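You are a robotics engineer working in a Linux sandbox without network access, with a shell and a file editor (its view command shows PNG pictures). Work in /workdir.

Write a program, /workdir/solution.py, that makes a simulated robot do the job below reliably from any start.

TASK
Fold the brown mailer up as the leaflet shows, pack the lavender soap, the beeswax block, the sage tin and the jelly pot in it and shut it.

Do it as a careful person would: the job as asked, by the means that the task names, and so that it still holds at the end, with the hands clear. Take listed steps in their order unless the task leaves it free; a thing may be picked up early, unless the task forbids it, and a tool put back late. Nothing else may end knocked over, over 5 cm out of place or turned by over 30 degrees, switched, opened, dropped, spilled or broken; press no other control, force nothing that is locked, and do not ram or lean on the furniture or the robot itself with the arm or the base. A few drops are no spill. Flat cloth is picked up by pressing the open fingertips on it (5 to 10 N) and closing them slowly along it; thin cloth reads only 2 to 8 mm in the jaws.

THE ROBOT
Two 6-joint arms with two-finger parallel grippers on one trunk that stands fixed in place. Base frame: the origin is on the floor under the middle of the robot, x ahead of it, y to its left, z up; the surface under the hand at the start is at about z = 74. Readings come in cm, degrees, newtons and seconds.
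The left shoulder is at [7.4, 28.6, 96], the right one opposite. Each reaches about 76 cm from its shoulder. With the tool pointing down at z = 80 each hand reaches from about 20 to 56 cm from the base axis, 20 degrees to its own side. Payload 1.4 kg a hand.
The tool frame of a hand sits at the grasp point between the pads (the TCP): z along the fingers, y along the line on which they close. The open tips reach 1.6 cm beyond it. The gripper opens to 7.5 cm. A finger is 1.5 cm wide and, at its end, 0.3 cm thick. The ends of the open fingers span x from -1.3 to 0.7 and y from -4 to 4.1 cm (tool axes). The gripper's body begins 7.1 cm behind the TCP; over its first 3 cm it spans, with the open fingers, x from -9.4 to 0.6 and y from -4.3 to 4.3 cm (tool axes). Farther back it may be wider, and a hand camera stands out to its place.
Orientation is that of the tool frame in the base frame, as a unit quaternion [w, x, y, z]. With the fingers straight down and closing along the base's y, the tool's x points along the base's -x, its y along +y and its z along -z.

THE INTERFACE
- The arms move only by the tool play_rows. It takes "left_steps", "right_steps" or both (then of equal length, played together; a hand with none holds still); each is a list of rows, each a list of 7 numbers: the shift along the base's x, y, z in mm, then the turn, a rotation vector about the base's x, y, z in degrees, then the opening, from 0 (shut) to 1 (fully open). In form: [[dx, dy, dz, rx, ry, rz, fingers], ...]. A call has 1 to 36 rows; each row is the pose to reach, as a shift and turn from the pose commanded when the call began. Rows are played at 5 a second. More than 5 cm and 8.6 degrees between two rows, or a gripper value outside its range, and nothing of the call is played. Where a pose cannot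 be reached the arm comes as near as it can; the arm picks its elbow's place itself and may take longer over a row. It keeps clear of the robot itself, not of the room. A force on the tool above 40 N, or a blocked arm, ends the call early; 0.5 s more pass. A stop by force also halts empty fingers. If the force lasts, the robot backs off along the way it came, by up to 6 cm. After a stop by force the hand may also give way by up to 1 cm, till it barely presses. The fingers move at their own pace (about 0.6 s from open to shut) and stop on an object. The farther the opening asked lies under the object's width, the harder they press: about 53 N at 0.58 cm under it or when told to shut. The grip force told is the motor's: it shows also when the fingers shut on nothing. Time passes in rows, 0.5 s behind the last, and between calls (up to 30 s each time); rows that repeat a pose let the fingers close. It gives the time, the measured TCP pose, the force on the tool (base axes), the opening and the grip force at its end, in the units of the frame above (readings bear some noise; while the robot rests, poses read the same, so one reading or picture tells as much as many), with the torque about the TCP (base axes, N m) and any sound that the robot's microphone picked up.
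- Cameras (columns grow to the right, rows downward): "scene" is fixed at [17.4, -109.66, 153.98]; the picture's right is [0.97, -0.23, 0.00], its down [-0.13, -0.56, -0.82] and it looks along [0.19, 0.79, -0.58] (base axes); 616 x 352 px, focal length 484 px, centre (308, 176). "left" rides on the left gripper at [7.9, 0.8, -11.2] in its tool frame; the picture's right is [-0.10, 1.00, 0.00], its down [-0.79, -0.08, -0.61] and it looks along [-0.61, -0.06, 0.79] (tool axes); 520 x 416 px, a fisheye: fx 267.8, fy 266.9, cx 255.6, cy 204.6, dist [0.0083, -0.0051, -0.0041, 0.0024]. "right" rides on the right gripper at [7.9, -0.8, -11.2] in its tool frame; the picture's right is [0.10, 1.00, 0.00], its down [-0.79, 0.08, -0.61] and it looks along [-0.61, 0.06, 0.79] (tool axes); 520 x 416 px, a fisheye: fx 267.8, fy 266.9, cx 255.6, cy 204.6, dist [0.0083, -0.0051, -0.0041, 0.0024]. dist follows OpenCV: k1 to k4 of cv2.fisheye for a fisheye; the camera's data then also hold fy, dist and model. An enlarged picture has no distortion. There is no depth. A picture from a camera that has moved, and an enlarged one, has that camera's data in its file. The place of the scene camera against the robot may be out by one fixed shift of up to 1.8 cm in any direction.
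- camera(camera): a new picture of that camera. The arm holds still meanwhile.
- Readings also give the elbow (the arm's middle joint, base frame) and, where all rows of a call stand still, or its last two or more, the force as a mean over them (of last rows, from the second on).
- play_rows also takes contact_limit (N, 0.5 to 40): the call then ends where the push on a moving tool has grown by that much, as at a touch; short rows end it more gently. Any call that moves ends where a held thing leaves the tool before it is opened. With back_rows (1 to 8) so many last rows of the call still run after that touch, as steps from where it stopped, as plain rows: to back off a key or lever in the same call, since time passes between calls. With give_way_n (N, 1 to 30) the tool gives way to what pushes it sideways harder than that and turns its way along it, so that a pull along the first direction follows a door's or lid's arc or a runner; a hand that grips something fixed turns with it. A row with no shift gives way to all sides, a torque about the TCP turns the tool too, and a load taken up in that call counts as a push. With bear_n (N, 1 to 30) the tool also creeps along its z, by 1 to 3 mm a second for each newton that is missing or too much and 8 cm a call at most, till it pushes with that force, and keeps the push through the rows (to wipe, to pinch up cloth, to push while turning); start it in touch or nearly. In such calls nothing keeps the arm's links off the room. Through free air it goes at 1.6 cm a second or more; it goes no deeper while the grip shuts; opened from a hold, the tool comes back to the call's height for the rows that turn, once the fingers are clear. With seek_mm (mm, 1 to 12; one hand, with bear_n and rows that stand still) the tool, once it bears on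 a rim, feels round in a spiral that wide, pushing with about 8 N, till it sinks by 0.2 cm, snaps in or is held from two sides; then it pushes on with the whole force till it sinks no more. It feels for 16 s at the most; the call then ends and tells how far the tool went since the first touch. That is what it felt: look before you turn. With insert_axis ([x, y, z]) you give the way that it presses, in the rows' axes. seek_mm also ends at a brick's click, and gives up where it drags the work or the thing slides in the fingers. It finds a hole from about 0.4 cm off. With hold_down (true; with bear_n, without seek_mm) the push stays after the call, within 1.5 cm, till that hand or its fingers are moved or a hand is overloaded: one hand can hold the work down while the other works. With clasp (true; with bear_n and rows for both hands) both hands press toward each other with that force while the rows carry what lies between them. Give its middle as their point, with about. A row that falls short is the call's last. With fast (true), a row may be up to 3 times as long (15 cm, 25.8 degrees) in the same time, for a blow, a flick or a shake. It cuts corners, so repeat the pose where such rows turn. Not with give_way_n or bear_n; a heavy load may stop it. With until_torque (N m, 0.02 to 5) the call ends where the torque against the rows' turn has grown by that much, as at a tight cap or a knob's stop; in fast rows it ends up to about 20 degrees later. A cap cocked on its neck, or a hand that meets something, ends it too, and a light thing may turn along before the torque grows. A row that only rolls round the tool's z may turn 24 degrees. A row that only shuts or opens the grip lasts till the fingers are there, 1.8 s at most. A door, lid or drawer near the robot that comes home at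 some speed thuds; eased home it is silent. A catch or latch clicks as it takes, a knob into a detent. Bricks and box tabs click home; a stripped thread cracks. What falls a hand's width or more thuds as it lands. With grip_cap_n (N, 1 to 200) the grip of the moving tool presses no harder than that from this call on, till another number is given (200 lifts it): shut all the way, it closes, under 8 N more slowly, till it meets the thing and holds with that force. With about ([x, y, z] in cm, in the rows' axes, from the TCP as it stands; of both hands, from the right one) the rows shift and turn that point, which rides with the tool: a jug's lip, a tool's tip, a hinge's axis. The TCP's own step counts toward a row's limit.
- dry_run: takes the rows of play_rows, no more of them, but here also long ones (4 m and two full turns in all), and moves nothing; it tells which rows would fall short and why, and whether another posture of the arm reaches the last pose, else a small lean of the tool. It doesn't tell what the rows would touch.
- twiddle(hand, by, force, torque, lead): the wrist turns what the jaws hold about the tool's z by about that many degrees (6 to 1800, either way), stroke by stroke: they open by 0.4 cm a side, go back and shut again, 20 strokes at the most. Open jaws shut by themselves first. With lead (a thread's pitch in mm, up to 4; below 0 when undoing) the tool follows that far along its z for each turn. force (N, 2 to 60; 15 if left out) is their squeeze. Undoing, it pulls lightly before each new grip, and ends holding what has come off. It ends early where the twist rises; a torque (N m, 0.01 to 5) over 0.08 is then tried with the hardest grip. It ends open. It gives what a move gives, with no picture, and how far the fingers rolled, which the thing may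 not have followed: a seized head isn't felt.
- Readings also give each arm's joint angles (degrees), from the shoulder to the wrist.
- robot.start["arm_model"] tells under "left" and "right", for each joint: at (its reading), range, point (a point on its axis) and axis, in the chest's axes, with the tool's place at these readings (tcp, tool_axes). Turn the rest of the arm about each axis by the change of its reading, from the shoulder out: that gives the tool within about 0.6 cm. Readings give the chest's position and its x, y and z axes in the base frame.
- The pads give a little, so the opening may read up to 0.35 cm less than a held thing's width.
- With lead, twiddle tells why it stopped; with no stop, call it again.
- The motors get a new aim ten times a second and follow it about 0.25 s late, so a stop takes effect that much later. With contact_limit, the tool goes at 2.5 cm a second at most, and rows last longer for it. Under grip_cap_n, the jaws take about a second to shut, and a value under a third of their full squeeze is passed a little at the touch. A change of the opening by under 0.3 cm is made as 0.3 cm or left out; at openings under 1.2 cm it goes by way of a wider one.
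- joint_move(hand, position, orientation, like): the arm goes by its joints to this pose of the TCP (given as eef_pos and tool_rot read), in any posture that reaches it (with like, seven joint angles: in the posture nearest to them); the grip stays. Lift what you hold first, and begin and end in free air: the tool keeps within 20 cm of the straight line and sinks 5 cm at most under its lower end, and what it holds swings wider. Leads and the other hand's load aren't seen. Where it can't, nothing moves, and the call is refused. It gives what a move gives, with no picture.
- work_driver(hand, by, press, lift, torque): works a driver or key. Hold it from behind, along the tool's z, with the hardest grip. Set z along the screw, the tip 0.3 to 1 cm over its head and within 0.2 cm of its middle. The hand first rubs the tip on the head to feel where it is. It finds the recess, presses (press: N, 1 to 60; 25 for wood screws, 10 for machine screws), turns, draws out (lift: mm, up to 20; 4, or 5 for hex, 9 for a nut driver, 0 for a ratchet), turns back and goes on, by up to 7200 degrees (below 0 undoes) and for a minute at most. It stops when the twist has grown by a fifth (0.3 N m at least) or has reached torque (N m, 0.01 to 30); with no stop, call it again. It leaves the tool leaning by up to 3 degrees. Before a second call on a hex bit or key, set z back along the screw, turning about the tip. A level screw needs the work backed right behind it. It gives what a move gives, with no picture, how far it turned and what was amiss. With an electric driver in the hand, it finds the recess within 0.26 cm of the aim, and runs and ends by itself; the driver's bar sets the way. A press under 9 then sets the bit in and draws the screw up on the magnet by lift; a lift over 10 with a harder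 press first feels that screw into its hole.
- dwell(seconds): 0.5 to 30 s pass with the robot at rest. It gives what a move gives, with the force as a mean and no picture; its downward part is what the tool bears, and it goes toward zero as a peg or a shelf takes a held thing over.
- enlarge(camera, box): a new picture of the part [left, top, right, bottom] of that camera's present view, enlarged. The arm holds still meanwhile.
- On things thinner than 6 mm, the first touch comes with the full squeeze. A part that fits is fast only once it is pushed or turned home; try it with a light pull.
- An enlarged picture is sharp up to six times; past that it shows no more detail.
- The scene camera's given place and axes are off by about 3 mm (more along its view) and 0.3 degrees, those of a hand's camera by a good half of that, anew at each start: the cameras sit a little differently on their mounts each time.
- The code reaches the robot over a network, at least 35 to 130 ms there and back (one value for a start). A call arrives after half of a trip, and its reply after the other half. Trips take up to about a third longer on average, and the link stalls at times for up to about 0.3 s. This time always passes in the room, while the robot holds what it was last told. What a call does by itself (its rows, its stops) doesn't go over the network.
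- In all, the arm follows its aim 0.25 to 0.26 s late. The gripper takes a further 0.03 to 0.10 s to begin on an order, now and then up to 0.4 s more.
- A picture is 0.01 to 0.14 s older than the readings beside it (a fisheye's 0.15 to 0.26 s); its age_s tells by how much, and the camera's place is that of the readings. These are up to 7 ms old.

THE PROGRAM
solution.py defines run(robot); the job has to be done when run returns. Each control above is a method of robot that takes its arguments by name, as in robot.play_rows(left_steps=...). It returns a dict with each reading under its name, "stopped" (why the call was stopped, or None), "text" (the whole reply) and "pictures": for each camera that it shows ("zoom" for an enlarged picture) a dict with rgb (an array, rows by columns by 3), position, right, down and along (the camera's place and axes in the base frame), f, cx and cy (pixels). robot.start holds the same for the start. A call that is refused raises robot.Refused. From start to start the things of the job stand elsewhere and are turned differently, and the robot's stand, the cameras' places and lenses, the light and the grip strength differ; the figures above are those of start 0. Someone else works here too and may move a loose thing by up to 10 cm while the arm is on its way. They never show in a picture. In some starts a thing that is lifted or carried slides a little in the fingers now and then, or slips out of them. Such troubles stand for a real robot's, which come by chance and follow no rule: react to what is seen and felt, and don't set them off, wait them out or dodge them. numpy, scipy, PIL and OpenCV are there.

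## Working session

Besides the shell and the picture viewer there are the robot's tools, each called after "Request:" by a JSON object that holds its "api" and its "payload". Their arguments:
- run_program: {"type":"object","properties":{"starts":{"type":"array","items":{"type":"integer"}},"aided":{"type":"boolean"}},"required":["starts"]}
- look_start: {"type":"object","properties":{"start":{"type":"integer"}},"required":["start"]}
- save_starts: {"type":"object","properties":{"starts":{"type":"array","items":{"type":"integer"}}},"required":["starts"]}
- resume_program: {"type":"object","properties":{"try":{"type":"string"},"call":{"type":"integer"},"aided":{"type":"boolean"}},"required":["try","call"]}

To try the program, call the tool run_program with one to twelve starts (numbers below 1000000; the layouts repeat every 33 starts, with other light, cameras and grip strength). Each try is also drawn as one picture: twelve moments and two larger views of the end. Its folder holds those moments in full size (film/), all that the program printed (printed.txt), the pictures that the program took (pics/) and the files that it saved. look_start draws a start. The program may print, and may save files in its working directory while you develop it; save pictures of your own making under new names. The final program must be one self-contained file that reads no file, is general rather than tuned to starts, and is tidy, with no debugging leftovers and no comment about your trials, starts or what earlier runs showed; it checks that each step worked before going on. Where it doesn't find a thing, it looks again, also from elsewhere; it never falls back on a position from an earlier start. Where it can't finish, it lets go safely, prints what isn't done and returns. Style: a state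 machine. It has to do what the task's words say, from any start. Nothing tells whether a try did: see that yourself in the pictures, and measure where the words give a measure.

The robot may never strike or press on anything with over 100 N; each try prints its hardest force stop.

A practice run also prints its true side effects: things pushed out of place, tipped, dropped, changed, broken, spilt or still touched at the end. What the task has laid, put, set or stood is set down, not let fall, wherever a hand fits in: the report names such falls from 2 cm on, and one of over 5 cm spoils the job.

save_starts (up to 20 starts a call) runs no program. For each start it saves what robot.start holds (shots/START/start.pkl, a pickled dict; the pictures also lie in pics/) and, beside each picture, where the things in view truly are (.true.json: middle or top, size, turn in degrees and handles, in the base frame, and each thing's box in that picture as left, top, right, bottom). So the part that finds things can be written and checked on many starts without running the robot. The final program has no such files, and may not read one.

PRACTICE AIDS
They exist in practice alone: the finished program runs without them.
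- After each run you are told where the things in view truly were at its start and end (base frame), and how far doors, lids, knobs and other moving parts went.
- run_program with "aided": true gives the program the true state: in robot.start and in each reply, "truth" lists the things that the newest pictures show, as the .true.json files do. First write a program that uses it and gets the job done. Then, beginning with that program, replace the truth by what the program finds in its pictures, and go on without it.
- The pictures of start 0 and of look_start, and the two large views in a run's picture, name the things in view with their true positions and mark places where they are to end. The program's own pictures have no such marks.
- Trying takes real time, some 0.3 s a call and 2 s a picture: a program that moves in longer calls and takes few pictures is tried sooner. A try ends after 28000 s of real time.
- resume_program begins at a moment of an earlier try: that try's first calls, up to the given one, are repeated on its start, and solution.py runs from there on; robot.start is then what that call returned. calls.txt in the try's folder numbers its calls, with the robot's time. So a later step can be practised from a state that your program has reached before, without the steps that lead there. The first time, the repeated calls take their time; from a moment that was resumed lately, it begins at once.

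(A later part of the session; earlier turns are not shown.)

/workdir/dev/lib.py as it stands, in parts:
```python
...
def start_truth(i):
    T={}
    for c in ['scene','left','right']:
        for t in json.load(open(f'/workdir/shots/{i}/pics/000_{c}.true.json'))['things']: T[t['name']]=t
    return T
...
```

```bash
cd /workdir/dev; cat src/a_geom.py src/b_kin.py src/e_body.py
```

```text
import numpy as np
import cv2
from scipy.spatial.transform import Rotation as Rot

TABLE = 74.0
CARD = 0.28
X, Y, Z = np.eye(3)


# ---------------------------------------------------------------- poses

def unit(v):
    v = np.asarray(v, float)
    return v / np.linalg.norm(v)


def turn(axis, degrees):
    return cv2.Rodrigues(unit(axis) * np.radians(degrees))[0]


def rotvec(R):
    return Rot.from_matrix(R).as_rotvec()


def pose(R=None, p=(0, 0, 0)):
    T = np.eye(4)
    if R is not None:
        T[:3, :3] = R
    T[:3, 3] = p
    return T


def inverse(T):
    return pose(T[:3, :3].T, -T[:3, :3].T @ T[:3, 3])


def apply(T, points):
    return np.asarray(points, float) @ T[:3, :3].T + T[:3, 3]


def about(point, axis, degrees):
    R = turn(axis, degrees)
    return pose(R, np.asarray(point, float) - R @ point)


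def twist(x):
    """Pose from a shift (cm) and a rotation vector (radians)."""
    return pose(cv2.Rodrigues(np.asarray(x[3:6], float))[0], x[:3])


def untwist(T):
    return np.r_[T[:3, 3], rotvec(T[:3, :3])]


def blend(A, B, s):
    R = cv2.Rodrigues(s * rotvec(B[:3, :3] @ A[:3, :3].T))[0] @ A[:3, :3]
    return pose(R, A[:3, 3] + s * (B[:3, 3] - A[:3, 3]))


def gap(A, B):
    """Distance (cm) and angle (degrees) between two poses."""
    return (np.linalg.norm(A[:3, 3] - B[:3, 3]),
            np.degrees(np.linalg.norm(rotvec(B[:3, :3] @ A[:3, :3].T))))


def flat_pose(x, y, yaw, z=TABLE):
    return pose(turn(Z, yaw), (x, y, z))


def yaw_of(T):
    return np.degrees(np.arctan2(T[1, 0], T[0, 0]))


def wrap(degrees, period=360.0):
    return (degrees + period / 2) % period - period / 2


# ---------------------------------------------------------------- the mailer
# Mailer frame: origin under the middle of the floor, x towards the lid, y to
# the left. Every panel is given as it lies in the flat blank.

def mirrored(half):
    return half + [(u, -v) for u, v in reversed(half)]


def make_panels():
    """name: (parent, point on the crease, axis of the fold, outline)."""
    panels = {
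        'floor': (None, (0, 0), X, mirrored([(-6.15, 9.83), (6.15, 9.83)])),
        'front': ('floor', (-6.15, 0), Y, mirrored([(-11.35, .3), (-11.7, .8), (-12.38, 1.05), (-12.38, 9.5), (-6.15, 9.5)])),
        'back': ('floor', (6.15, 0), -Y, mirrored([(6.15, 9.5), (12.42, 9.5)])),
        'lid': ('back', (12.42, 0), -Y, mirrored([(12.42, 8.72), (24.38, 8.72)])),
        'tuck': ('lid', (24.38, 0), -Y, mirrored([(24.38, 8.15), (27.7, 8.15), (28.75, 7.85), (29.55, 7.05), (29.85, 6.0)])),
    }
    ear = [(12.2, 9.5), (12.0, 12.75), (10.63, 15.2), (6.9, 15.2), (6.48, 14.75), (6.48, 9.5)]
    wing = [(12.65, 8.72), (12.8, 9.4), (13.2, 10.4), (14.1, 11.55), (15.3, 12.55), (17.7, 14.0), (21.75, 14.0), (23.6, 8.72)]
    inner = [(-5.85, 16.81), (-5.55, 22.87), (-4.4, 22.87), (-4.2, 23.17), (-2.2, 23.17), (-2.0, 22.87),
             (2.0, 22.87), (2.2, 23.17), (4.2, 23.17), (4.4, 22.87), (5.55, 22.87), (5.85, 16.81)]
    for side, s in (('L', 1), ('R', -1)):
        for name, parent, crease, outline in (
                ('outer' + side, 'floor', 9.83, [(-6.25, 9.83), (-6.25, 16.12), (6.25, 16.12), (6.25, 9.83)]),
                ('top' + side, 'outer' + side, 16.12, [(-5.87, 16.12), (-5.87, 16.81), (5.87, 16.81), (5.87, 16.12)]),
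                ('inner' + side, 'top' + side, 16.81, inner),
                ('frontear' + side, 'front', 9.5, [(-u, v) for u, v in ear]),
                ('backear' + side, 'back', 9.5, ear),
                ('wing' + side, 'lid', 8.72, wing)):
            panels[name] = (parent, (0, s * crease), s * X, [(u, s * v) for u, v in outline])
    return {name: (parent, np.array([*crease, CARD / 2]), axis, np.array(outline, float))
            for name, (parent, crease, axis, outline) in panels.items()}


PANELS = make_panels()
NAMES = list(PANELS)


def panel_poses(angles):
    """For each panel, the pose that carries it from the flat blank to its folded place."""
    poses = {}
    for name, (parent, crease, axis, _) in PANELS.items():
        poses[name] = np.eye(4) if parent is None else poses[parent] @ about(crease, axis, angles.get(name, 0.0))
    return poses


def inside_outline(outline, points):
    a, b = outline, np.roll(outline, -1, axis=0)
    u, v = points[:, :1], points[:, 1:2]
    spans = (a[:, 1] > v) != (b[:, 1] > v)
    slope = (b[:, 0] - a[:, 0]) / np.where(b[:, 1] == a[:, 1], 1.0, b[:, 1] - a[:, 1])
    return (spans & (u < a[:, 0] + (v - a[:, 1]) * slope)).sum(axis=1) % 2 == 1


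# ---------------------------------------------------------------- cameras

class View:
    """One picture with its lens and its place as the robot reads it."""

    def __init__(self, picture):
        self.rgb = np.asarray(picture['rgb'])
        self.height, self.width = self.rgb.shape[:2]
        self.f = np.array([picture['f'], picture.get('fy', picture['f'])], float)
        self.centre = np.array([picture['cx'], picture['cy']], float)
        self.dist = np.array(picture['dist'], float) if picture.get('model') == 'fisheye' else None
        axes = np.array([picture['right'], picture['down'], picture['along']], float).T
        self.read_pose = pose(Rot.from_matrix(axes).as_matrix(), picture['position'])

    def bent(self, theta):
        k, t = self.dist, theta * theta
        return theta * (1 + t * (k[0] + t * (k[1] + t * (k[2] + t * k[3]))))

    def project(self, P):
        """Pixels of points given in the camera's frame."""
        if self.dist is None:
            return self.centre + self.f * P[..., :2] / np.maximum(P[..., 2:], 1e-3)
        r = np.maximum(np.hypot(P[..., 0], P[..., 1]), 1e-9)
        return self.centre + self.f * P[..., :2] * (self.bent(np.arctan2(r, P[..., 2])) / r)[..., None]

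    def rays(self, pixels):
        q = (np.asarray(pixels, float) - self.centre) / self.f
        if self.dist is None:
            d = np.concatenate([q, np.ones(q.shape[:-1] + (1,))], axis=-1)
            return d / np.linalg.norm(d, axis=-1, keepdims=True)
        r = np.maximum(np.hypot(q[..., 0], q[..., 1]), 1e-9)
        theta = r.copy()
        for _ in range(5):
            theta += r - self.bent(theta)
        return np.concatenate([q * (np.sin(theta) / r)[..., None], np.cos(theta)[..., None]], axis=-1)


# ---------------------------------------------------------------- arms

class Chain:
    """Kinematics of one arm, from the model that the robot tells."""

    def __init__(self, model, chest):
        used = [i for i, a in enumerate(model['axis']) if np.linalg.norm(a) > 0.5]
        self.used = used
        self.at = np.array(model['at'], float)[used]
        self.range = np.array(model['range'], float)[used]
        self.points = apply(chest, np.array(model['point'], float)[used])
        self.axes = np.array([unit(model['axis'][i]) for i in used]) @ chest[:3, :3].T
        self.tool = chest @ pose(Rot.from_matrix(np.array(model['tool_axes']).T).as_matrix(), model['tcp'])

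    def forward(self, q):
        """Tool pose, and a point and the direction of each joint's axis."""
        T, points, axes = np.eye(4), [], []
        for point, axis, angle in zip(self.points, self.axes, q - self.at):
            points.append(apply(T, point))
            axes.append(T[:3, :3] @ axis)
            T = T @ about(point, axis, angle)
        return T @ self.tool, np.array(points), np.array(axes)

    def jacobian(self, q):
        T, points, axes = self.forward(q)
        return T, np.vstack([np.cross(axes, T[:3, 3] - points).T, axes.T])

    def solve(self, goal, q=None):
        """Joint angles for a tool pose, and how far (degrees) they stay from their ends; below 0 if out of reach."""
        if q is None:
            q = np.array([0, 30, 80, 60, 90, 0], float)
            out = goal[:2, 3] - self.points[0, :2]
            q[0] = np.degrees(np.arctan2(out[1], out[0])) * self.axes[0, 2]
        q = np.array(q, float)
        for _ in range(60):
            T, J = self.jacobian(q)
            miss = np.r_[goal[:3, 3] - T[:3, 3], 20 * rotvec(goal[:3, :3] @ T[:3, :3].T)]
            if np.linalg.norm(miss) < 0.02:
                return q, min((q - self.range[:, 0]).min(), (self.range[:, 1] - q).min())
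            J[3:] *= 20
            step = np.degrees(np.linalg.solve(J.T @ J + 2.0 * np.eye(6), J.T @ miss))
            q = q + step * min(1.0, 25 / np.abs(step).max())
            q[5] = wrap(q[5])
        return q, -90.0


def make_chains(start):
    chest = pose(np.array(start['chest axes'], float).T, start['chest position'])
    return {side: Chain(start['arm_model'][side], chest) for side in ('left', 'right')}


# ---------------------------------------------------------------- moving the arms

OPEN = 7.5
TIP = 1.6


class Trouble(Exception):
    """A step did not go as it should."""


class Arm:
    def __init__(self, side, chain, reply):
        self.side, self.chain = side, chain
        self.q = np.array(reply[side + '_joint angles'], float)[chain.used]
        self.read(reply)
        self.command = self.read_pose
        self.aim = self.q.copy()
        self.lead = np.zeros(6)
        self.grip = min(self.width, OPEN)

    def read(self, reply):
        self.read_pose = read_pose(reply, self.side)
        self.q, _ = self.chain.solve(self.read_pose, np.array(reply[self.side + '_joint angles'], float)[self.chain.used])
        self.width = reply[self.side + '_width']
        self.force = np.array(reply[self.side + '_force'], float)


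class Body:
    """The two arms, moved by where their tools truly are."""

    def __init__(self, robot):
        self.robot = robot
        chains = make_chains(robot.start)
        self.arms = {side: Arm(side, chains[side], robot.start) for side in SIDES}
        self.belief = Belief(chains)
        self.sounds = []

    def tool(self, side):
        return self.belief.tool(side, self.arms[side].q)

    def aimed(self, side):
        return self.belief.tool(side, self.arms[side].aim)

    def take(self, reply):
        for side, arm in self.arms.items():
            before = arm.q
            arm.read(reply)
            self.belief.joints_moved(side, arm.q - before)
        self.reply = reply

    def play(self, plans, **options):
        """Plays rows of (joint aim, lead against friction, opening) for one or both arms."""
        length = len(next(iter(plans.values())))
        for first in range(0, length, 36):
            steps, ends = {}, {}
            for side, plan in plans.items():
                arm, rows = self.arms[side], []
                for aim, lead, grip in plan[first:first + 36]:
                    T = arm.chain.forward(np.clip(aim + lead, arm.chain.range[:, 0] + 2.5, arm.chain.range[:, 1] - 2.5))[0]
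                    rows.append([*(10 * (T[:3, 3] - arm.command[:3, 3])).tolist(),
                                 *np.degrees(rotvec(T[:3, :3] @ arm.command[:3, :3].T)).tolist(), float(np.clip(grip / OPEN, 0, 1))])
                steps[side + '_steps'], ends[side] = rows, (T, aim, lead, grip)
            reply = self.robot.play_rows(**steps, **options)
            self.take(reply)
            cut_short = reply['stopped'] or 'out of reach' in reply['text']
            for side in plans:
                arm = self.arms[side]
                arm.command, arm.aim, arm.lead, arm.grip = ends[side]
                if cut_short:
                    arm.command, arm.aim, arm.lead = arm.read_pose, arm.q.copy(), np.zeros(6)
            if cut_short:
                return False
        return True

    def move(self, paths, grips=None, speed=2.5, hold=0, **options):
        """Takes the tools through poses (base frame), the two in step; speed is in cm a row."""
        paths = {side: [self.aimed(side)] + (path if isinstance(path, list) else [path]) for side, path in paths.items()}
        legs = max(len(path) for path in paths.values()) - 1
        plans = {side: [] for side in paths}
        for side, path in paths.items():
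            path += [path[-1]] * (legs + 1 - len(path))
        counts = [int(max(max(d / speed, a / min(6.5, 4 * speed)) for d, a in (gap(p[i], p[i + 1]) for p in paths.values()))) + 1
                  for i in range(legs)]
        for side, path in paths.items():
            arm = self.arms[side]
            grip = (grips or {}).get(side, arm.grip)
            widths = [arm.grip] + grip if isinstance(grip, list) else [grip] * (legs + 1)
            q, lead = arm.aim, arm.lead
            for i, count in enumerate(counts):
                for s in np.arange(1, count + 1) / count:
                    aim, room = self.belief.joints_for(side, blend(path[i], path[i + 1], s), q)
                    if room < 1.0:
                        raise Trouble(f'the {side} hand cannot reach {np.round(path[i + 1][:3, 3], 1)}')
                    lead = np.clip(lead + np.clip(3 * (aim - q), -0.6, 0.6), -0.85 * JOINT_FRICTION, 0.85 * JOINT_FRICTION)
                    q = aim
                    plans[side].append((q, lead, widths[i] + s * (widths[i + 1] - widths[i])))
            plans[side] += [plans[side][-1]] * hold
        return self.play(plans, **options)

    def settle(self, sides, within=0.12, tries=3):
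        """Works off what joint friction has left between aim and reading; in free air only."""
        for _ in range(tries):
            plans = {}
            for side in sides:
                arm = self.arms[side]
                distance, angle = gap(self.tool(side), self.aimed(side))
                if distance > within or angle > 10 * within:
                    miss = arm.aim - arm.q
                    pull = arm.lead + miss
                    back = (miss * pull < 0.25 * JOINT_FRICTION * np.abs(miss)) & (np.abs(miss) > 0.15)
                    lead = np.where(back, np.sign(miss) * 0.7 * JOINT_FRICTION, arm.lead + 0.9 * miss)
                    plans[side] = [(arm.aim, np.clip(lead, -2.5 * JOINT_FRICTION, 2.5 * JOINT_FRICTION), arm.grip)]
            if not plans:
                return
            self.play(plans)

    def shoot(self, side):
        view = View(self.robot.camera(camera=side)['pictures'][side])
        arm = self.arms[side]
        return dict(side=side, view=view, q=arm.q.copy(), mount=inverse(arm.read_pose) @ view.read_pose, width=arm.width)

    def look(self, side):
        shot = self.shoot(side)
        self.belief, support = observe(self.belief, shot)
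        return support


def hand(tip, along, back):
    """Tool pose with the fingers' ends at tip, pointing along, the camera's side towards back."""
    z = unit(along)
    x = unit(np.asarray(back, float) - z * np.dot(back, z))
    return pose(np.array([x, np.cross(z, x), z]).T, np.asarray(tip, float) - TIP * z)


def heading(degrees):
    return np.array([np.cos(np.radians(degrees)), np.sin(np.radians(degrees)), 0.0])


def leaning(towards, degrees):
    """Finger direction: down, leaning by degrees towards a heading."""
    return heading(towards) * np.sin(np.radians(degrees)) - Z * np.cos(np.radians(degrees))
```

```bash
cd /workdir/dev; cat src/c_fit.py src/d_world.py; cat x_base.py x_h.py x_e9.py; cat build.py last.sh pics.sh
```

```text
# ---------------------------------------------------------------- fitting the mailer to a picture

def make_edge_samples(step=0.45):
    """Points along the cut edges: panel index, place in the blank, outward direction."""
    slots = [np.array([(a * 1.93, b * 8.93), (a * 4.47, b * 8.93), (a * 4.47, b * 9.4), (a * 1.93, b * 9.4)])
             for a in (1, -1) for b in (1, -1)]
    index, places, outward = [], [], []
    for i, name in enumerate(NAMES):
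        outline = PANELS[name][3]
        for a, b in zip(outline, np.roll(outline, -1, axis=0)):
            length = np.linalg.norm(b - a)
            if length < 0.7:
                continue
            n = np.array([b[1] - a[1], a[0] - b[0]]) / length
            if inside_outline(outline, ((a + b) / 2 + 0.02 * n)[None])[0]:
                n = -n
            for s in (np.arange(round(length / step)) + 0.5) / round(length / step):
                index.append(i)
                places.append(a + s * (b - a))
                outward.append(n)
    index, places, outward = np.array(index), np.array(places), np.array(outward)
    beyond = np.full(len(index), -1)
    near = np.zeros(len(index), bool)
    for i, name in enumerate(NAMES):
        beyond[inside_outline(PANELS[name][3], places + 0.05 * outward)] = i
    return index, np.c_[places, np.full(len(index), CARD / 2)], np.c_[outward, np.zeros(len(index))], beyond


EDGE_PANEL, EDGE_PLACE, EDGE_OUT, EDGE_BEYOND = make_edge_samples()


def first_hit(poses, origin, targets):
    """For rays from origin through targets: the nearest panel met, and where (1 = at the target)."""
    best, which = np.full(len(targets), np.inf), np.full(len(targets), -1)
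    for i, name in enumerate(NAMES):
        back = inverse(poses[name])
        o = apply(back, origin)
        d = apply(back, targets) - o
        face = CARD if o[2] > CARD / 2 else 0.0
        s = (face - o[2]) / np.where(np.abs(d[:, 2]) < 1e-9, 1e-9, d[:, 2])
        hit = (s > 0) & (s < best)
        hit[hit] = inside_outline(PANELS[name][3], o[:2] + s[hit, None] * d[hit, :2])
        best[hit], which[hit] = s[hit], i
    return which, best


ANCESTORS = np.zeros((len(NAMES), len(NAMES)), bool)
for _i, _name in enumerate(NAMES):
    if PANELS[_name][0] is not None:
        ANCESTORS[_i] = ANCESTORS[NAMES.index(PANELS[_name][0])]
        ANCESTORS[_i, _i] = True


def sample(image, pixels):
    pixels = np.asarray(pixels, np.float32)
    return cv2.remap(image, pixels[..., 0], pixels[..., 1], cv2.INTER_LINEAR, borderMode=cv2.BORDER_REPLICATE)


def prepare(view):
    """Brightness and brownness of each pixel, and where the picture shows the robot or nothing."""
    if hasattr(view, 'features'):
        return
    rgb = cv2.GaussianBlur(view.rgb.astype(np.float32), (0, 0), 0.7)
    light = np.log(rgb.mean(axis=2) + 10)
    brown = np.log((rgb[..., 0] + 10) / (rgb[..., 2] + 10))
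    bright = np.percentile(light, 85)
    lit = light > bright - 0.45
    view.white = np.percentile(brown[lit], 10)
    dark = ((light < bright - 0.75) & (brown < view.white + 0.2)) | (light < bright - 1.7)
    dark = cv2.morphologyEx(dark.astype(np.uint8), cv2.MORPH_OPEN, np.ones((5, 5), np.uint8))
    dark[[0, -1], :] = dark[:, [0, -1]] = 1
    view.hidden = cv2.dilate(dark, np.ones((5, 5), np.uint8))
    view.features = np.dstack([light, brown, view.hidden.astype(np.float32)])


def visible_edges(view, camera, angles):
    """The mailer's edges that a camera (its pose in the mailer's frame) should see."""
    poses = panel_poses(angles)
    all_poses = np.array([poses[n] for n in NAMES])
    T = all_poses[EDGE_PANEL]
    eye = camera[:3, 3]
    middle = np.einsum('nij,nj->ni', T[:, :3, :3], EDGE_PLACE) + T[:, :3, 3]
    out = np.einsum('nij,nj->ni', T[:, :3, :3], EDGE_OUT)
    sight = eye - middle
    distance = np.linalg.norm(sight, axis=1)
    sight /= distance[:, None]
    facing = np.einsum('ni,ni->n', T[:, :3, 2], sight)
    face = T[:, :3, 2] * np.sign(facing)[:, None]
    crease = EDGE_BEYOND >= 0
    bend = np.degrees(np.arccos(np.clip(np.einsum('ni,ni->n', T[:, :3, 2], all_poses[EDGE_BEYOND][:, :3, 2]), -1, 1)))
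    cut_seen = (np.einsum('ni,ni->n', out, sight) > 0) & ~crease
    P = middle + face * np.where(cut_seen, -CARD / 2, CARD / 2)[:, None]
    to_camera = inverse(camera)
    Pc = apply(to_camera, P)
    pixel = view.project(Pc)
    keep = ((pixel > 3).all(axis=1) & (pixel < (view.width - 4, view.height - 4)).all(axis=1)
            & (Pc[:, 2] > 1) & (np.abs(facing) > 0.1) & ~crease)
    i = np.flatnonzero(keep)
    own, where = first_hit(poses, eye, middle[i] + face[i] * CARD / 2 - 0.12 * out[i])
    i = i[own == EDGE_PANEL[i]]
    along = np.cross(face[i], out[i])
    tangent = view.project(apply(to_camera, P[i] + 0.05 * along)) - pixel[i]
    normal = np.c_[tangent[:, 1], -tangent[:, 0]] / np.linalg.norm(tangent, axis=1, keepdims=True)
    outward = view.project(apply(to_camera, P[i] + 0.05 * out[i])) - pixel[i]
    normal *= np.sign(np.einsum('ni,ni->n', normal, outward))[:, None]
    behind, _ = first_hit(poses, eye, apply(camera, view.rays(pixel[i] + 4 * normal)))
    band = np.einsum('ni,ni->n', normal, pixel[i] - view.project(apply(to_camera, middle[i] + face[i] * CARD / 2)))
    shifts = np.stack([view.project(Pc[i] + 0.01 * e) - pixel[i] for e in np.eye(3)], axis=2) / 0.01
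    slope = np.einsum('ni,nij->nj', normal, shifts)
    by_camera = np.c_[-slope, np.cross(slope, Pc[i])]
    slope_box = slope @ camera[:3, :3].T
    by_angle = np.zeros((len(i), len(NAMES)))
    for k, name in enumerate(NAMES[1:], 1):
        crease_point, axis = apply(poses[name], PANELS[name][1]), poses[name][:3, :3] @ PANELS[name][2]
        by_angle[:, k] = ANCESTORS[EDGE_PANEL[i], k] * np.einsum('ni,ni->n', slope_box, np.cross(axis, P[i] - crease_point)) * np.pi / 180
    return dict(index=i, pixel=pixel[i], normal=normal, behind=behind, band=band, by_camera=by_camera, by_angle=by_angle)


def edge_strength(view, edges, reach):
    """How much the picture looks like each edge, at each whole pixel across it."""
    offsets = np.arange(-reach - 3, reach + 4)
    line = edges['pixel'][:, None] + offsets[None, :, None] * edges['normal'][:, None]
    side = np.c_[edges['normal'][:, 1], -edges['normal'][:, 0]][:, None]
    profile = sum(sample(view.features, line + k * side) for k in (-1.5, 0, 1.5)) / 3
    fall = (profile[:, 1:-5] + profile[:, 2:-4] - profile[:, 4:-2] - profile[:, 5:-1]) / 2
    hidden = (profile[:, 1:-5, 2] + profile[:, 5:-1, 2]) > 0
    strength = np.clip(fall[..., 1] - 0.5 * fall[..., 0], 0, None)
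    strength[hidden] = 0
    return strength


def fit_flat(view, camera, information, angles={}, reaches=(12, 8, 5, 3, 3)):
    prepare(view)
    start = camera
    for reach in reaches:
        edges = visible_edges(view, camera, angles)
        edges = {k: v[edges['behind'] < 0] for k, v in edges.items()}
        if len(edges['index']) < 10:
            return camera, 0, np.zeros((6, 6)), None
        s = edge_strength(view, edges, reach)
        k = np.clip(s.argmax(axis=1), 1, 2 * reach - 1)
        n = np.arange(len(k))
        a, b, c = s[n, k - 1], s[n, k], s[n, k + 1]
        miss = k - reach + np.clip(0.5 * (a - c) / np.minimum(a - 2 * b + c, -1e-6), -1, 1)
        trust = np.clip((b - 0.06) / 0.15, 0, 1) * (a > 0) * (c > 0)
        J, x = edges['by_camera'], np.zeros(6)
        drift = untwist(inverse(start) @ camera)
        for scale in (reach, reach / 2, reach / 4):
            w = trust / (1 + ((miss - J @ x) / max(scale, 0.7)) ** 2) ** 2
            H = J.T @ (w[:, None] * J) / 4
            x = np.linalg.solve(H + information, J.T @ (w * miss) / 4 - information @ drift)
        camera = camera @ twist(x)
    return camera, w.sum(), H, (edges, miss - J @ x, w)


def coarse_turn(view, camera, angles={}, span=8.0):
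    """The small turn of the camera that best lays the mailer's outline on the picture."""
    prepare(view)
    edges = visible_edges(view, camera, angles)
    edges = {k: v[edges['behind'] < 0] for k, v in edges.items()}
    if len(edges['index']) < 10:
        return camera
    soft = cv2.GaussianBlur(view.features, (0, 0), 2.5)
    rays = [view.rays(edges['pixel'] + k * edges['normal']) for k in (-4, 4)]
    grid = np.arange(-span, span + 0.1, 1.0)
    turns = Rot.from_rotvec(np.radians([(a, b, c) for a in grid for b in grid for c in (-4, -2, 0, 2, 4)])).as_matrix()
    inner, outer = [sample(soft, view.project(np.einsum('ni,kij->knj', r, turns))) for r in rays]
    score = np.clip(inner[..., 1] - outer[..., 1], -0.3, 0.3) * (inner[..., 2] + outer[..., 2] < 0.3)
    return camera @ pose(turns[score.sum(axis=1).argmax()])


# ---------------------------------------------------------------- what the robot believes

SIDES = ('left', 'right')
SIGN = {'left': 1, 'right': -1}
OTHER = {'left': 'right', 'right': 'left'}
OFFSET_SPREAD = np.array([0.6, 1.5, 2.5, 3.5, 2.0, 2.5])
PLAY_SPREAD = np.array([0.15, 0.3, 0.4, 0.55, 0.4, 0.75])
JOINT_FRICTION = np.array([0.18, 1.1, 0.7, 0.8, 0.7, 0.95])
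BOX, FOLDS = slice(36, 42), slice(42, 42 + len(NAMES))


def read_pose(reply, side):
    w, x, y, z = reply[side + '_tool_rot']
    return pose(Rot.from_quat([x, y, z, w]).as_matrix(), reply[side + '_eef_pos'])


class Belief:
    """Kalman estimate of each arm's errors (joint offsets, foot, tool, play in the
    gears), of the mailer's pose and of its fold angles."""

    def __init__(self, chains):
        self.chains = chains
        self.box = flat_pose(38, 0, 0)
        self.x = np.zeros(FOLDS.stop)
        arm = np.r_[OFFSET_SPREAD, [1.2] * 3, [0.3] * 3, PLAY_SPREAD]
        self.P = np.diag(np.r_[arm, arm, 20, 20, 0.02, 0.001, 0.001, 1.0, [0.2] * len(NAMES)] ** 2)
        for side in SIDES:
            q, _ = chains[side].solve(pose(turn(Z, -30 * SIGN[side]) @ np.diag([-1.0, 1, -1]), (35, 12 * SIGN[side], 85)))
            J = self.arm_jacobian(side, q, self.tool(side, q)[:3, 3])[:3]
            self.P = np.linalg.inv(np.linalg.inv(self.P) + J.T @ J / 0.6 ** 2)

    def copy(self):
        other = object.__new__(Belief)
        other.chains, other.box, other.x, other.P = self.chains, self.box.copy(), self.x.copy(), self.P.copy()
        return other

    def errors(self, side):
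        x = self.x[18 * SIDES.index(side):]
        return x[:6] + x[12:18], x[6:9], x[9:12]

    def tool(self, side, q):
        """Where the tool truly is at these joint readings."""
        joints, foot, tip = self.errors(side)
        return pose(p=foot) @ self.chains[side].forward(q + joints)[0] @ pose(p=tip)

    def joints_for(self, side, T, near):
        joints, foot, tip = self.errors(side)
        chain = self.chains[side]
        q, room = chain.solve(pose(p=-foot) @ T @ pose(p=-tip), None if near is None else near + joints)
        q = q - joints
        return q, room if room <= -90 else min((q - chain.range[:, 0]).min(), (chain.range[:, 1] - q).min())

    def arm_jacobian(self, side, q, point):
        """Shift and turn (base axes) of a point on the hand for each entry of the state."""
        joints, foot, _ = self.errors(side)
        T, points, axes = self.chains[side].forward(q + joints)
        J, k = np.zeros((6, len(self.x))), 18 * SIDES.index(side)
        J[:, k:k + 6] = J[:, k + 12:k + 18] = np.vstack([np.cross(axes, point - foot - points).T, axes.T]) * np.pi / 180
        J[:3, k + 6:k + 9] = np.eye(3)
        J[:3, k + 9:k + 12] = T[:3, :3]
        return J

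    def camera(self, side, q, mount):
        """A hand camera's pose in the mailer's frame, and how it changes with the state."""
        C = self.tool(side, q) @ mount
        J = self.arm_jacobian(side, q, C[:3, 3])
        axes = self.box[:3, :3]
        J[:3, 36:39] = -axes
        J[:3, 39:42] = -np.cross(axes.T, C[:3, 3] - self.box[:3, 3]).T
        J[3:, 39:42] = -axes
        return inverse(self.box) @ C, np.vstack([C[:3, :3].T @ J[:3], C[:3, :3].T @ J[3:]])

    def shifted(self, dx):
        other = self.copy()
        other.x = self.x + dx
        other.x[BOX] = 0
        other.box = self.box @ twist(dx[BOX])
        return other

    @property
    def angles(self):
        return dict(zip(NAMES, self.x[FOLDS]))

    def reset(self, i, spread):
        self.P[i, :] = self.P[:, i] = 0
        self.P[i, i] = spread ** 2

    def expect(self, name, angle, spread):
        i = FOLDS.start + NAMES.index(name)
        self.x[i] = angle
        self.reset(i, spread)

    def nudged(self, shift, degrees):
        """The mailer may have slid by about this much."""
        for i, spread in ((36, shift), (37, shift), (41, np.radians(degrees))):
            self.P[i, i] += spread ** 2

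    def joints_moved(self, side, travel):
        """The play in a joint is taken up anew as it moves."""
        k = 18 * SIDES.index(side) + 12
        keep = np.ones(len(self.x))
        keep[k:k + 6] = np.exp(-np.abs(travel) / 6.0)
        self.x *= keep
        self.P = self.P * np.outer(keep, keep)
        self.P[range(k, k + 6), range(k, k + 6)] += (1 - keep[k:k + 6] ** 2) * PLAY_SPREAD ** 2


def refine(prior, guess_dx, shot, reaches=(10, 6, 4, 3, 3)):
    """Draws the belief onto the edges in one picture."""
    view = shot['view']
    prepare(view)
    information = np.linalg.inv(prior.P)
    dx, total = guess_dx.copy(), information
    for reach in reaches:
        now = prior.shifted(dx)
        camera, by_state = now.camera(shot['side'], shot['q'], shot['mount'])
        edges = visible_edges(view, camera, now.angles)
        edges = {k: v[edges['behind'] < 0] for k, v in edges.items()}
        if len(edges['index']) < 10:
            return prior, 0.0
        s = edge_strength(view, edges, reach)
        k = np.clip(s.argmax(axis=1), 1, 2 * reach - 1)
        n = np.arange(len(k))
        a, b, c = s[n, k - 1], s[n, k], s[n, k + 1]
        miss = k - reach + np.clip(0.5 * (a - c) / np.minimum(a - 2 * b + c, -1e-6), -1, 1)
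        trust = np.clip((b - 0.06) / 0.15, 0, 1) * (a > 0) * (c > 0)
        J = edges['by_camera'] @ by_state
        J[:, FOLDS] = edges['by_angle']
        step = np.zeros(len(dx))
        for scale in (reach, reach / 2, reach / 4):
            w = trust / (1 + ((miss - J @ step) / max(scale, 0.8)) ** 2) ** 2 / 4
            total = information + J.T @ (w[:, None] * J)
            step = np.linalg.solve(total, J.T @ (w * miss) - information @ dx)
        dx += step
    result = prior.shifted(dx)
    result.P = np.linalg.inv(total)
    return result, 4 * w.sum()


def observe(prior, shot):
    camera, J = prior.camera(shot['side'], shot['q'], shot['mount'])
    turned = coarse_turn(shot['view'], camera, prior.angles)
    S = J @ prior.P @ J.T
    spread = np.degrees(np.sqrt(S[3, 3] + S[4, 4]))
    dx = np.zeros(len(prior.x))
    if spread > 1.5:
        dx = prior.P @ J.T @ np.linalg.solve(S + np.diag([1e-4] * 3 + [1e-6] * 3), untwist(inverse(camera) @ turned))
    return refine(prior, dx, shot)
import json, pickle
class Log:
    """dev wrapper: records every call"""
    def __init__(s, robot):
        s.r = robot; s.start = robot.start; s.Refused = robot.Refused; s.log = []; s.last = robot.start
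        s.f = open('log.pkl', 'wb'); s.n = 0; s.add('start', {}, robot.start)
    def add(s, name, kw, r):
        pickle.dump(dict(n=s.n, name=name, kw=kw, r={k: v for k, v in r.items() if k != 'pictures'}), s.f); s.f.flush()
    def __getattr__(s, name):
        def call(**kw):
            r = getattr(s.r, name)(**kw); s.n += 1; s.add(name, kw, r); s.last = r
            return r
        return call

np.set_printoptions(precision=1, suppress=True, linewidth=200)
TN = {'front wall': 'front', 'back wall': 'back', 'lid': 'lid', 'tuck flap': 'tuck'}
for _s, _n in (('L', 'left'), ('R', 'right')):
    TN.update({_n + ' outer wall': 'outer' + _s, _n + ' wall top': 'top' + _s, _n + ' inner wall': 'inner' + _s, _n + ' front ear': 'frontear' + _s, _n + ' back ear': 'backear' + _s, _n + ' lid wing': 'wing' + _s})
def truth_of(r):
    T = {t['name']: t for t in r.get('truth', [])}
    return T.get('brown mailer'), {TN[n[13:]]: t['now'] for n, t in T.items() if n[13:] in TN}
def tell(b, tag, *sides):
    m, a = truth_of(b.robot.last)
    s = ' '.join('%s %s>%s F%s w%.1f' % (h[0], apply(inverse(b.belief.box) @ b.tool(h), [0, 0, TIP]), apply(inverse(b.belief.box) @ b.aimed(h), [0, 0, TIP]), np.round(b.arms[h].force), b.arms[h].width) for h in sides)
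    snd = [l for l in b.robot.last['text'].split('\n') if 'sound' in l or 'heard' in l]
    say('#%d' % b.robot.n, tag, s, '|', m and '%s %d %d' % (m['centre'], m['yaw'] + 90, m['tilt']), {k: round(v, 1) if abs(v) < 10 else round(v) for k, v in a.items() if abs(v) > .4}, b.robot.last['stopped'] or '', *snd)
def zoom(b, point=None, size=45):
    c = b.scene
    p = (b.belief.box[:3, 3] + [0, 0, 4] if point is None else apply(b.belief.box, point)) - c['position']; z = p @ c['along']
    u = c['cx'] + c['f'] * (p @ c['right']) / z; v = c['cy'] + c['f'] * (p @ c['down']) / z; w = max(52, c['f'] * size / z / 2)
    return b.robot.enlarge(camera='scene', box=[int(max(0, u - w)), int(max(0, v - w * .57)), int(min(616, u + w)), int(min(352, v + w * .57))])
def dev_start(robot):
    b = Body(Log(robot)); b.scene = {k: v for k, v in robot.start['pictures']['scene'].items() if k != 'rgb'}; m, _ = truth_of(robot.start)
    b.belief.box = flat_pose(m['centre'][0], m['centre'][1], m['yaw'] + 90)
    for i, s in ((36, .5), (37, .5), (41, .01)): b.belief.reset(i, s)
    return b
def dump_obj(o):
    if isinstance(o, (Belief, Chain, Arm)) or type(o).__name__ in ('Goods', 'Item'): return ('OBJ', type(o).__name__, {k: dump_obj(v) for k, v in o.__dict__.items()})
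    if isinstance(o, dict): return {k: dump_obj(v) for k, v in o.items()}
    return o
def load_obj(o):
    if isinstance(o, tuple) and len(o) == 3 and isinstance(o[0], str) and o[0] == 'OBJ':
        r = object.__new__(globals()[o[1]]); r.__dict__.update({k: load_obj(v) for k, v in o[2].items()}); return r
    if isinstance(o, dict): return {k: load_obj(v) for k, v in o.items()}
    return o
def save_state(b, tag):
    d = {k: dump_obj(v) for k, v in b.__dict__.items() if k not in ('robot', 'reply', 'shots')}
    pickle.dump((d, b.robot.n, {k: v for k, v in b.robot.last.items() if k != 'pictures'}), open('state_%s.pkl' % tag, 'wb'))
    say('STATE', tag, 'at call', b.robot.n)
def resume(robot, cls=None):
    import base64, zlib
    d, n, last = pickle.loads(zlib.decompress(base64.b64decode(STATE)))
    b = object.__new__(cls or Body); b.__dict__.update({k: load_obj(v) for k, v in d.items()}); b.robot = Log(robot); b.robot.n = n; b.robot.last = last; b.reply = last; b.shots = {}
    return b
def say(*a):
    with open('say.txt', 'a') as f: print(*a, file=f)
def pad(tip, along, back, push, width):
    T = hand(tip, along, back)
    return T @ pose(p=[0, np.sign(T[:3, 1] @ push) * width / 2, 0])
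def ear_grip(s, phi, psi, alpha=35, r=4.0, a=2.8):
    T = panel_poses({'back': phi, 'backearL': psi, 'backearR': psi})['backear' + ('L' if s > 0 else 'R')]
    out = np.cos(np.radians(alpha)) * s * Y + np.sin(np.radians(alpha)) * X
    return T @ hand([6.15 + r, s * (9.5 + a), CARD / 2], -out, -X)
def dirn(u, v):
    "finger direction leaning by u degrees toward +u and v toward +v"
    return unit([np.tan(np.radians(u)), np.tan(np.radians(v)), -1])
def go(b, paths, grips=None, **kw):
    return b.move({h: [b.belief.box @ T for T in (p if isinstance(p, list) else [p])] for h, p in paths.items()}, grips, **kw)
def sync(b, spread=3):
    m, a = truth_of(b.robot.last)
    for k, v in a.items(): b.belief.expect(k, v, spread if abs(v) > 1 else .2)
def plate(phi, r, v, off=.4):
    a = np.radians(phi)
    return np.array([6.15 + r * np.cos(a) + off * np.sin(a), v, .14 + r * np.sin(a) - off * np.cos(a)])
def run(robot):
    b = dev_start(robot)
    go(b, {'left': hand([-2, 12, 16], dirn(0, -10), heading(160)), 'right': hand([-2, -12, 16], dirn(0, 10), heading(200))})
    b.look('left'); b.look('right')
    H = lambda z: hand([15, -1, z], dirn(15, 25), heading(-130))
    p = heading(-59); e = np.array([16.5, 13.27, 0])
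    L = lambda d, z, lean=10: pad(e + d * p + z * Z, leaning(-59, lean), heading(-149), p, 4)
    go(b, {'left': L(-1.3, 2), 'right': H(3)}, {'left': 4, 'right': 0}); b.settle(['left', 'right']); b.look('right'); b.look('left')
    go(b, {'right': H(-2.5)}, speed=.7); tell(b, 'hold', 'right')
    go(b, {'left': L(-1, -.35)}, speed=.5); tell(b, 'down', 'left')
    q = unit([.2, -1, 0]); M = lambda d, z: pose(p=(d - 3) * q) @ L(3, z)
    go(b, {'left': [L(3, -.3), L(3, -.3), L(3, 2), M(3.5, 3), M(4.2, 4)]}, speed=.4); tell(b, 'lifted', 'left'); zoom(b)
    F = lambda tip, du=-8, dv=-48: hand(tip, dirn(du, dv), -X)
    go(b, {'left': [L(-1.5, 4.5), F([17.5, 17, 3])]}, {'left': [4, 0]}, speed=1); tell(b, 'off', 'left'); sync(b)
    G = lambda z: hand([-3.5, -5, z], dirn(10, 25), heading(-115))
    go(b, {'right': [H(.5), H(4), G(3)]}); b.belief.nudged(.3, 1); b.look('right'); go(b, {'right': G(-2.5)}, speed=.7); b.look('left')
    save_state(b, 'a')
    go(b, {'left': [F([17.5, 15.5, .4]), F([17.3, 11.3, .4])]}, speed=.7); tell(b, 'under', 'left')
    for phi, r, v in ((12, 10.8, 10), (30, 10, 8.5), (55, 9, 7.5), (80, 7.5, 7), (105, 6, 7)):
        go(b, {'left': F(plate(phi, r, v))}, speed=.8); zoom(b); tell(b, 'push %d' % phi, 'left')
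    go(b, {'left': [F(plate(80, 7.5, 8)), F(plate(50, 9, 12)), F(plate(45, 10, 17))]}, speed=1.5); zoom(b); tell(b, 'off', 'left'); sync(b)
    K = lambda z: hand([0, -19, z], dirn(0, 10), heading(-90))
    go(b, {'right': [G(.5), G(4), K(3)]}, {'right': [0, 0, 7]}); b.belief.nudged(.3, 1); b.look('right'); go(b, {'right': K(-3)}, speed=.7); tell(b, 'hold', 'right')
    save_state(b, 'b')
    go(b, {'left': [F(plate(35, 10, 17)), F(plate(40, 9.5, 10))]}, speed=1)
    for phi, r, v, du, dv in ((60, 9, 7.5, -8, -48), (80, 7.5, 7, -8, -48), (105, 6, 7, -8, -45), (130, 5.6, 7, -5, -35), (145, 5.6, 7, 0, -30), (160, 5.6, 7, 0, -25)):
        go(b, {'left': F(plate(phi, r, v), du, dv)}, speed=.8); zoom(b); tell(b, 'push %d' % phi, 'left')
    go(b, {'left': [F(plate(130, 5.6, 7), -5, -35), F(plate(105, 6, 7), -8, -45), F(plate(80, 7.5, 8)), F(plate(70, 8, 17))]}, speed=1.5); zoom(b); tell(b, 'off', 'left'); sync(b)
    save_state(b, 'c')
import sys,glob
def text(extra=()):
    return ''.join(open(f).read() for f in sorted(glob.glob('/workdir/dev/src/*.py')))+''.join('\n\n'+open(f).read() for f in extra)
if __name__=='__main__':
    import base64,zlib
    args=[a for a in sys.argv[1:] if ':' not in a]; t=text(['/workdir/dev/x_base.py']+['/workdir/dev/'+a for a in args] if args else [])
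    for a in sys.argv[1:]:
        if ':' in a:
            k,tag=a.split(':'); f=glob.glob('/workdir/runs/%s*/state_%s.pkl'%(k,tag))[0]
            import pickle; print(f, 'call', pickle.load(open(f,'rb'))[1])
            t+='\nSTATE=%r\n'%base64.b64encode(zlib.compress(open(f,'rb').read()))
    compile(t,'solution.py','exec')
    open('/workdir/solution.py','w').write(t)
#!/bin/bash
# prints say.txt (and any traceback) of the newest run(s)
n=$(ls /workdir/runs | sed 's/_.*//' | sort -n | tail -1)
for d in /workdir/runs/${n}_*; do echo "== $d"; cat $d/say.txt 2>/dev/null | tail -n ${1:-100}; tail -n 12 $d/printed.txt; done
#!/bin/bash
# montage of pictures of the newest run: pics.sh pattern cols scale [tail n]
n=$(ls /workdir/runs | sed 's/_.*//' | sort -n | tail -1)
cd /workdir/dev; python3 mont.py m.png ${2:-3} ${3:-1} $(ls /workdir/runs/${n}_*/pics/*${1}*.png | sort -V | tail -n ${4:-12})
```

View /workdir/start0/pics/000_scene.png

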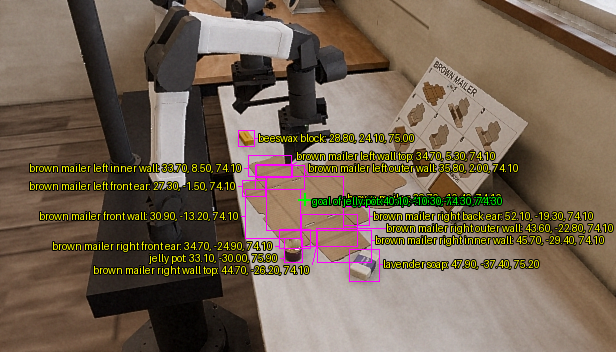

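```bash
cd /workdir/dev; cat t6.py; python3 - <<'E'
import json
t=json.load(open('/workdir/shots/15/pics/000_scene.true.json')) if True else None
E
ls ../shots/15 ../shots/15/pics; cat kin.py lib.py
```

```text
from lib import *
import lib
ims=[]
for i in range(33):
    T=start_truth(i); B=true_box(T); s=''
    im=np.full((300,330,3),255,np.uint8); px=lambda p:(int(165-p[1]*3),int(290-p[0]*3.2))
    for n in NAMES:
        o=apply(B,np.c_[PANELS[n][3],np.zeros(len(PANELS[n][3]))]); cv2.polylines(im,[np.array([px(p) for p in o])],True,(40,90,140),1)
    for n,c in (('lavender soap',(200,80,160)),('beeswax block',(0,180,230)),('sage tin',(60,160,60)),('jelly pot',(30,30,160))):
        if n in T:
            p=T[n].get('centre'); cv2.circle(im,px(p),9,c,-1); s+=' %s(%.0f,%.0f)'%(n[0],p[0],p[1])
    for sg in(1,-1): cv2.circle(im,px((6,30*sg)),8,(0,0,0),-1)
    cv2.line(im,px((36,-50)),px((36,50)),(220,220,220));cv2.line(im,px((0,0)),px((90,0)),(220,220,220))
    cv2.putText(im,str(i),(5,20),0,.7,(0,0,0),2); cv2.rectangle(im,(0,0),(329,299),(150,150,150)); ims.append(im)
    print(i,'%.0f %.0f %.0f'%(B[0,3],B[1,3],yaw_of(B)),s,[k for k in T if not k.startswith('brown') and k not in('lavender soap','beeswax block','sage tin','jelly pot')])
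ims+=[ims[0]*0+255]*2
cv2.imwrite('m.png',cv2.resize(np.vstack([np.hstack(ims[r*7:r*7+7]) for r in range(5)]),None,fx=.75,fy=.75,interpolation=cv2.INTER_AREA))
../shots/15:
pics
start.pkl

../shots/15/pics:
000_left.json
000_left.png
000_left.true.json
000_right.json
000_right.png
000_right.true.json
000_scene.json
000_scene.png
000_scene.true.json
from lib import *
exec(open('/workdir/dev/x_h.py').read())
exec(open('/workdir/dev/src/e_body.py').read())
CH=make_chains(load_start(15))
def ik(side,T,q=None): return CH[side].solve(T,q)
def hand_points(w):
    P=[]
    for s in(1,-1):
        for z,x,t in((1.6,-.6,.3),(0,-1.9,.55),(-1,-2.8,.8),(-3,-4.7,1.5),(-4.5,-6.4,2.1),(-5.5,-9.4,2.3)):
            for xx in(x,(x+.65)/2,.65):
                for y in(w/2,min(w/2+t,4.4)): P.append((xx,s*y,z))
    P+=[(x,y,z) for x in(-9.4,-4.4,.6) for y in(-4.3,0,4.3) for z in(-6.5,-8.6)]
    P+=[(7.9+a,b,-11.2+c) for a in(-1.3,1.3) for b in(-2,2) for c in(-1.3,1.3)]
    P+=[(-4.45+2.85*np.cos(a),2.85*np.sin(a),z) for a in np.arange(8)*np.pi/4 for z in(-12,-18.5)]
    return np.array(P)
def low(T,w,skip=0):
    P=hand_points(w); P=P[P[:,2]<-.5]; return apply(T,P)[:,2].min()
import sys,glob,json,pickle,os
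for _f in sorted(glob.glob('/workdir/dev/src/*.py')): exec(compile(open(_f).read(),_f,'exec'))
np.set_printoptions(precision=2,suppress=True,linewidth=200)
def load_pic(path):
    c=json.load(open(path[:-3]+'json')); c['rgb']=cv2.imread(path)[...,::-1].copy(); return c
def load_start(i): return pickle.load(open(f'/workdir/shots/{i}/start.pkl','rb'))
def start_truth(i):
    T={}
    for c in ['scene','left','right']:
        for t in json.load(open(f'/workdir/shots/{i}/pics/000_{c}.true.json'))['things']: T[t['name']]=t
    return T
def true_box(T):
    c=T['brown mailer']['centre']; a=T['brown mailer']['yaw']+90
    if 'brown mailer left inner wall' in T and 'brown mailer right inner wall' in T:
        d=np.array(T['brown mailer left inner wall']['handles'][0])-T['brown mailer right inner wall']['handles'][0]; a=np.degrees(np.arctan2(-d[0],d[1]))
    return flat_pose(c[0],c[1],a)
def draw(view,cam_in_box,angles,sc=2,color=(0,255,0),im=None):
    if im is None: im=cv2.resize(view.rgb[...,::-1],None,fx=sc,fy=sc,interpolation=cv2.INTER_CUBIC)
    poses=panel_poses(angles); Ci=inverse(cam_in_box)
    Ts=np.array([poses[n] for n in NAMES])[EDGE_PANEL]
    P=np.einsum('nij,nj->ni',Ts[:,:3,:3],EDGE_PLACE)+Ts[:,:3,3]
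    s=np.sign(np.einsum('ni,ni->n',Ts[:,:3,2],cam_in_box[:3,3]-P)); P=P+Ts[:,:3,2]*s[:,None]*CARD/2
    w,b=first_hit(poses,cam_in_box[:3,3],P)
    for p,v in zip(view.project(apply(Ci,P)),b>0.97):
        if v and abs(p).max()<5000: cv2.circle(im,tuple(int(x) for x in ((p+.5)*sc-.5)*16),16,color,-1,cv2.LINE_AA,4)
    return im
def load_log(d):
    L=[]
    with open(d+'/log.pkl','rb') as f:
        while True:
            try: L.append(pickle.load(f))
            except (EOFError,pickle.UnpicklingError): break
    fs=[f for f in sorted(glob.glob(d+'/pics/*.png'),key=lambda f:int(os.path.basename(f).split('_')[0])) if not os.path.basename(f).startswith('000')]
    pe=[e for e in L if e['name'] in('camera','enlarge')]
    for e,f in zip(pe[::-1],fs[::-1]): e['pic']=f
    return L
def runs(n=1): return sorted(glob.glob('/workdir/runs/*'),key=lambda d:int(os.path.basename(d).split('_')[0]))[-n:]
def rundir(k): return glob.glob('/workdir/runs/%03d_*'%k)[0]
def rp(r,h):
    q=r[h+'_tool_rot']; return pose(Rot.from_quat([*q[1:],q[0]]).as_matrix(),r[h+'_eef_pos'])
```

```bash
cd /workdir/dev; python3 - <<'E'
from lib import *
T=start_truth(15)
for k,v in T.items():
    if 'left' in k and 'inner' not in k or 'right' in k: continue
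    print({a:b for a,b in v.items() if a!='box'})
E
python3 t6.py | cut -c1-110
```

```text
{'name': 'brown mailer', 'centre': [34.4, 0.3, 74.1], 'size': [19.6, 12.3, 0.3], 'yaw': -90.0, 'tilt': 0, 'foot_top_z': [74.0, 74.3]}
{'name': 'lavender soap', 'centre': [55.4, -23.8, 75.2], 'size': [7.0, 4.4, 2.4], 'yaw': -66.0, 'tilt': 0, 'foot_top_z': [74.0, 76.4]}
{'name': 'brown mailer inside', 'top': [34.8, 0.3, 74.3], 'size': [15.2, 9.6], 'yaw': -90.0}
{'name': 'beeswax block', 'centre': [42.8, 37.0, 75.0], 'size': [6.4, 3.2, 2.0], 'yaw': -31.0, 'tilt': 0, 'foot_top_z': [74.0, 76.0]}
{'name': 'sage tin', 'centre': [64.9, 20.8, 75.2], 'size': [4.9, 4.9, 2.4], 'yaw': 13.0, 'tilt': 0, 'foot_top_z': [74.0, 76.4]}
{'name': 'jelly pot', 'centre': [63.5, -21.9, 75.9], 'size': [4.3, 4.3, 3.9], 'yaw': -15.0, 'tilt': 0, 'foot_top_z': [74.0, 77.9]}
{'name': 'brown mailer left inner wall', 'centre': [34.3, 20.3, 74.1], 'handles': [[34.2, 22.6, 74.1]], 'moves': 'turns', 'axis': [1.0, 0.01, 0.0], 'pivot': [34.3, 17.2, 74.1], 'now': 0.0, 'shut_open': [90.0, 0.0]}
{'name': 'brown mailer front wall', 'centre': [25.1, 0.3, 74.1], 'moves': 'turns', 'axis': [-0.01, 1.0, 0.0], 'pivot': [28.3, 0.3, 74.1], 'now': 0.0, 'shut_open': [90.0, 0.0]}
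0 40 -10 18  l(48,-37) b(29,24) s(48,27) j(33,-30) []
1 43 7 -6  l(64,-29) b(60,27) s(56,45) j(35,-33) []
2 44 -8 9  l(62,-26) b(34,19) s(42,32) j(50,-39) []
3 34 5 -28  l(53,-24) b(30,34) s(60,22) j(35,-25) []
4 36 3 -29  l(52,-26) b(57,26) s(36,28) j(41,-36) []
5 44 -1 -28  l(62,-34) b(69,11) s(38,23) j(38,-37) []
6 40 -5 -3  l(31,-41) b(65,16) s(56,15) j(58,-30) []
7 37 -0 5  l(52,-28) b(51,22) s(26,39) j(23,-29) []
8 45 -6 -22  l(54,-36) b(59,21) s(35,27) j(36,-32) []
9 39 8 6  l(48,-24) b(64,29) s(37,48) j(55,-7) []
10 35 4 -28  l(60,-22) b(54,28) s(23,25) j(25,-32) []
11 44 6 35  l(59,-25) b(42,31) s(33,32) j(50,-32) []
12 28 -1 26  l(51,-15) b(48,33) s(26,39) j(21,-24) []
13 36 -9 -17  l(57,-31) b(40,29) s(30,25) j(51,-39) []
14 44 2 9  l(60,-13) b(50,40) s(41,39) j(49,-30) []
15 34 0 1  l(55,-24) b(43,37) s(65,21) j(64,-22) []
16 46 -11 32  l(60,-34) b(52,20) s(37,20) j(47,-43) []
17 43 -4 -2  l(63,-26) b(51,27) s(33,27) j(36,-35) []
18 38 -2 -35  l(34,-33) b(43,35) s(31,23) j(24,-25) []
19 41 -0 12  l(66,-16) b(47,25) s(29,30) j(46,-28) []
20 38 -4 10  l(63,-34) b(43,20) s(63,20) j(54,-29) []
21 46 -15 -27  l(51,-42) b(52,15) s(56,25) j(40,-43) []
22 40 4 -15  l(46,-19) b(35,43) s(68,22) j(60,-24) []
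23 35 -15 -22  l(26,-41) b(40,26) s(30,12) j(44,-43) []
24 32 -7 -16  l(50,-34) b(52,13) s(31,21) j(41,-40) []
25 36 16 -115  l(26,-21) b(49,40) s(27,44) j(34,-27) []
26 43 4 -28  l(62,-20) b(41,28) s(58,33) j(47,-32) []
27 32 1 -11  l(44,-35) b(52,25) s(35,32) j(65,-23) []
28 32 1 -16  l(49,-32) b(50,26) s(23,34) j(65,-26) []
29 28 7 11  l(38,-22) b(37,30) s(43,41) j(27,-23) []
30 34 5 -9  l(48,-18) b(27,44) s(56,32) j(57,-14) []
31 39 7 -19  l(42,-30) b(50,39) s(59,27) j(54,-29) []
32 42 -8 14  l(63,-28) b(47,24) s(32,29) j(39,-44) []
```

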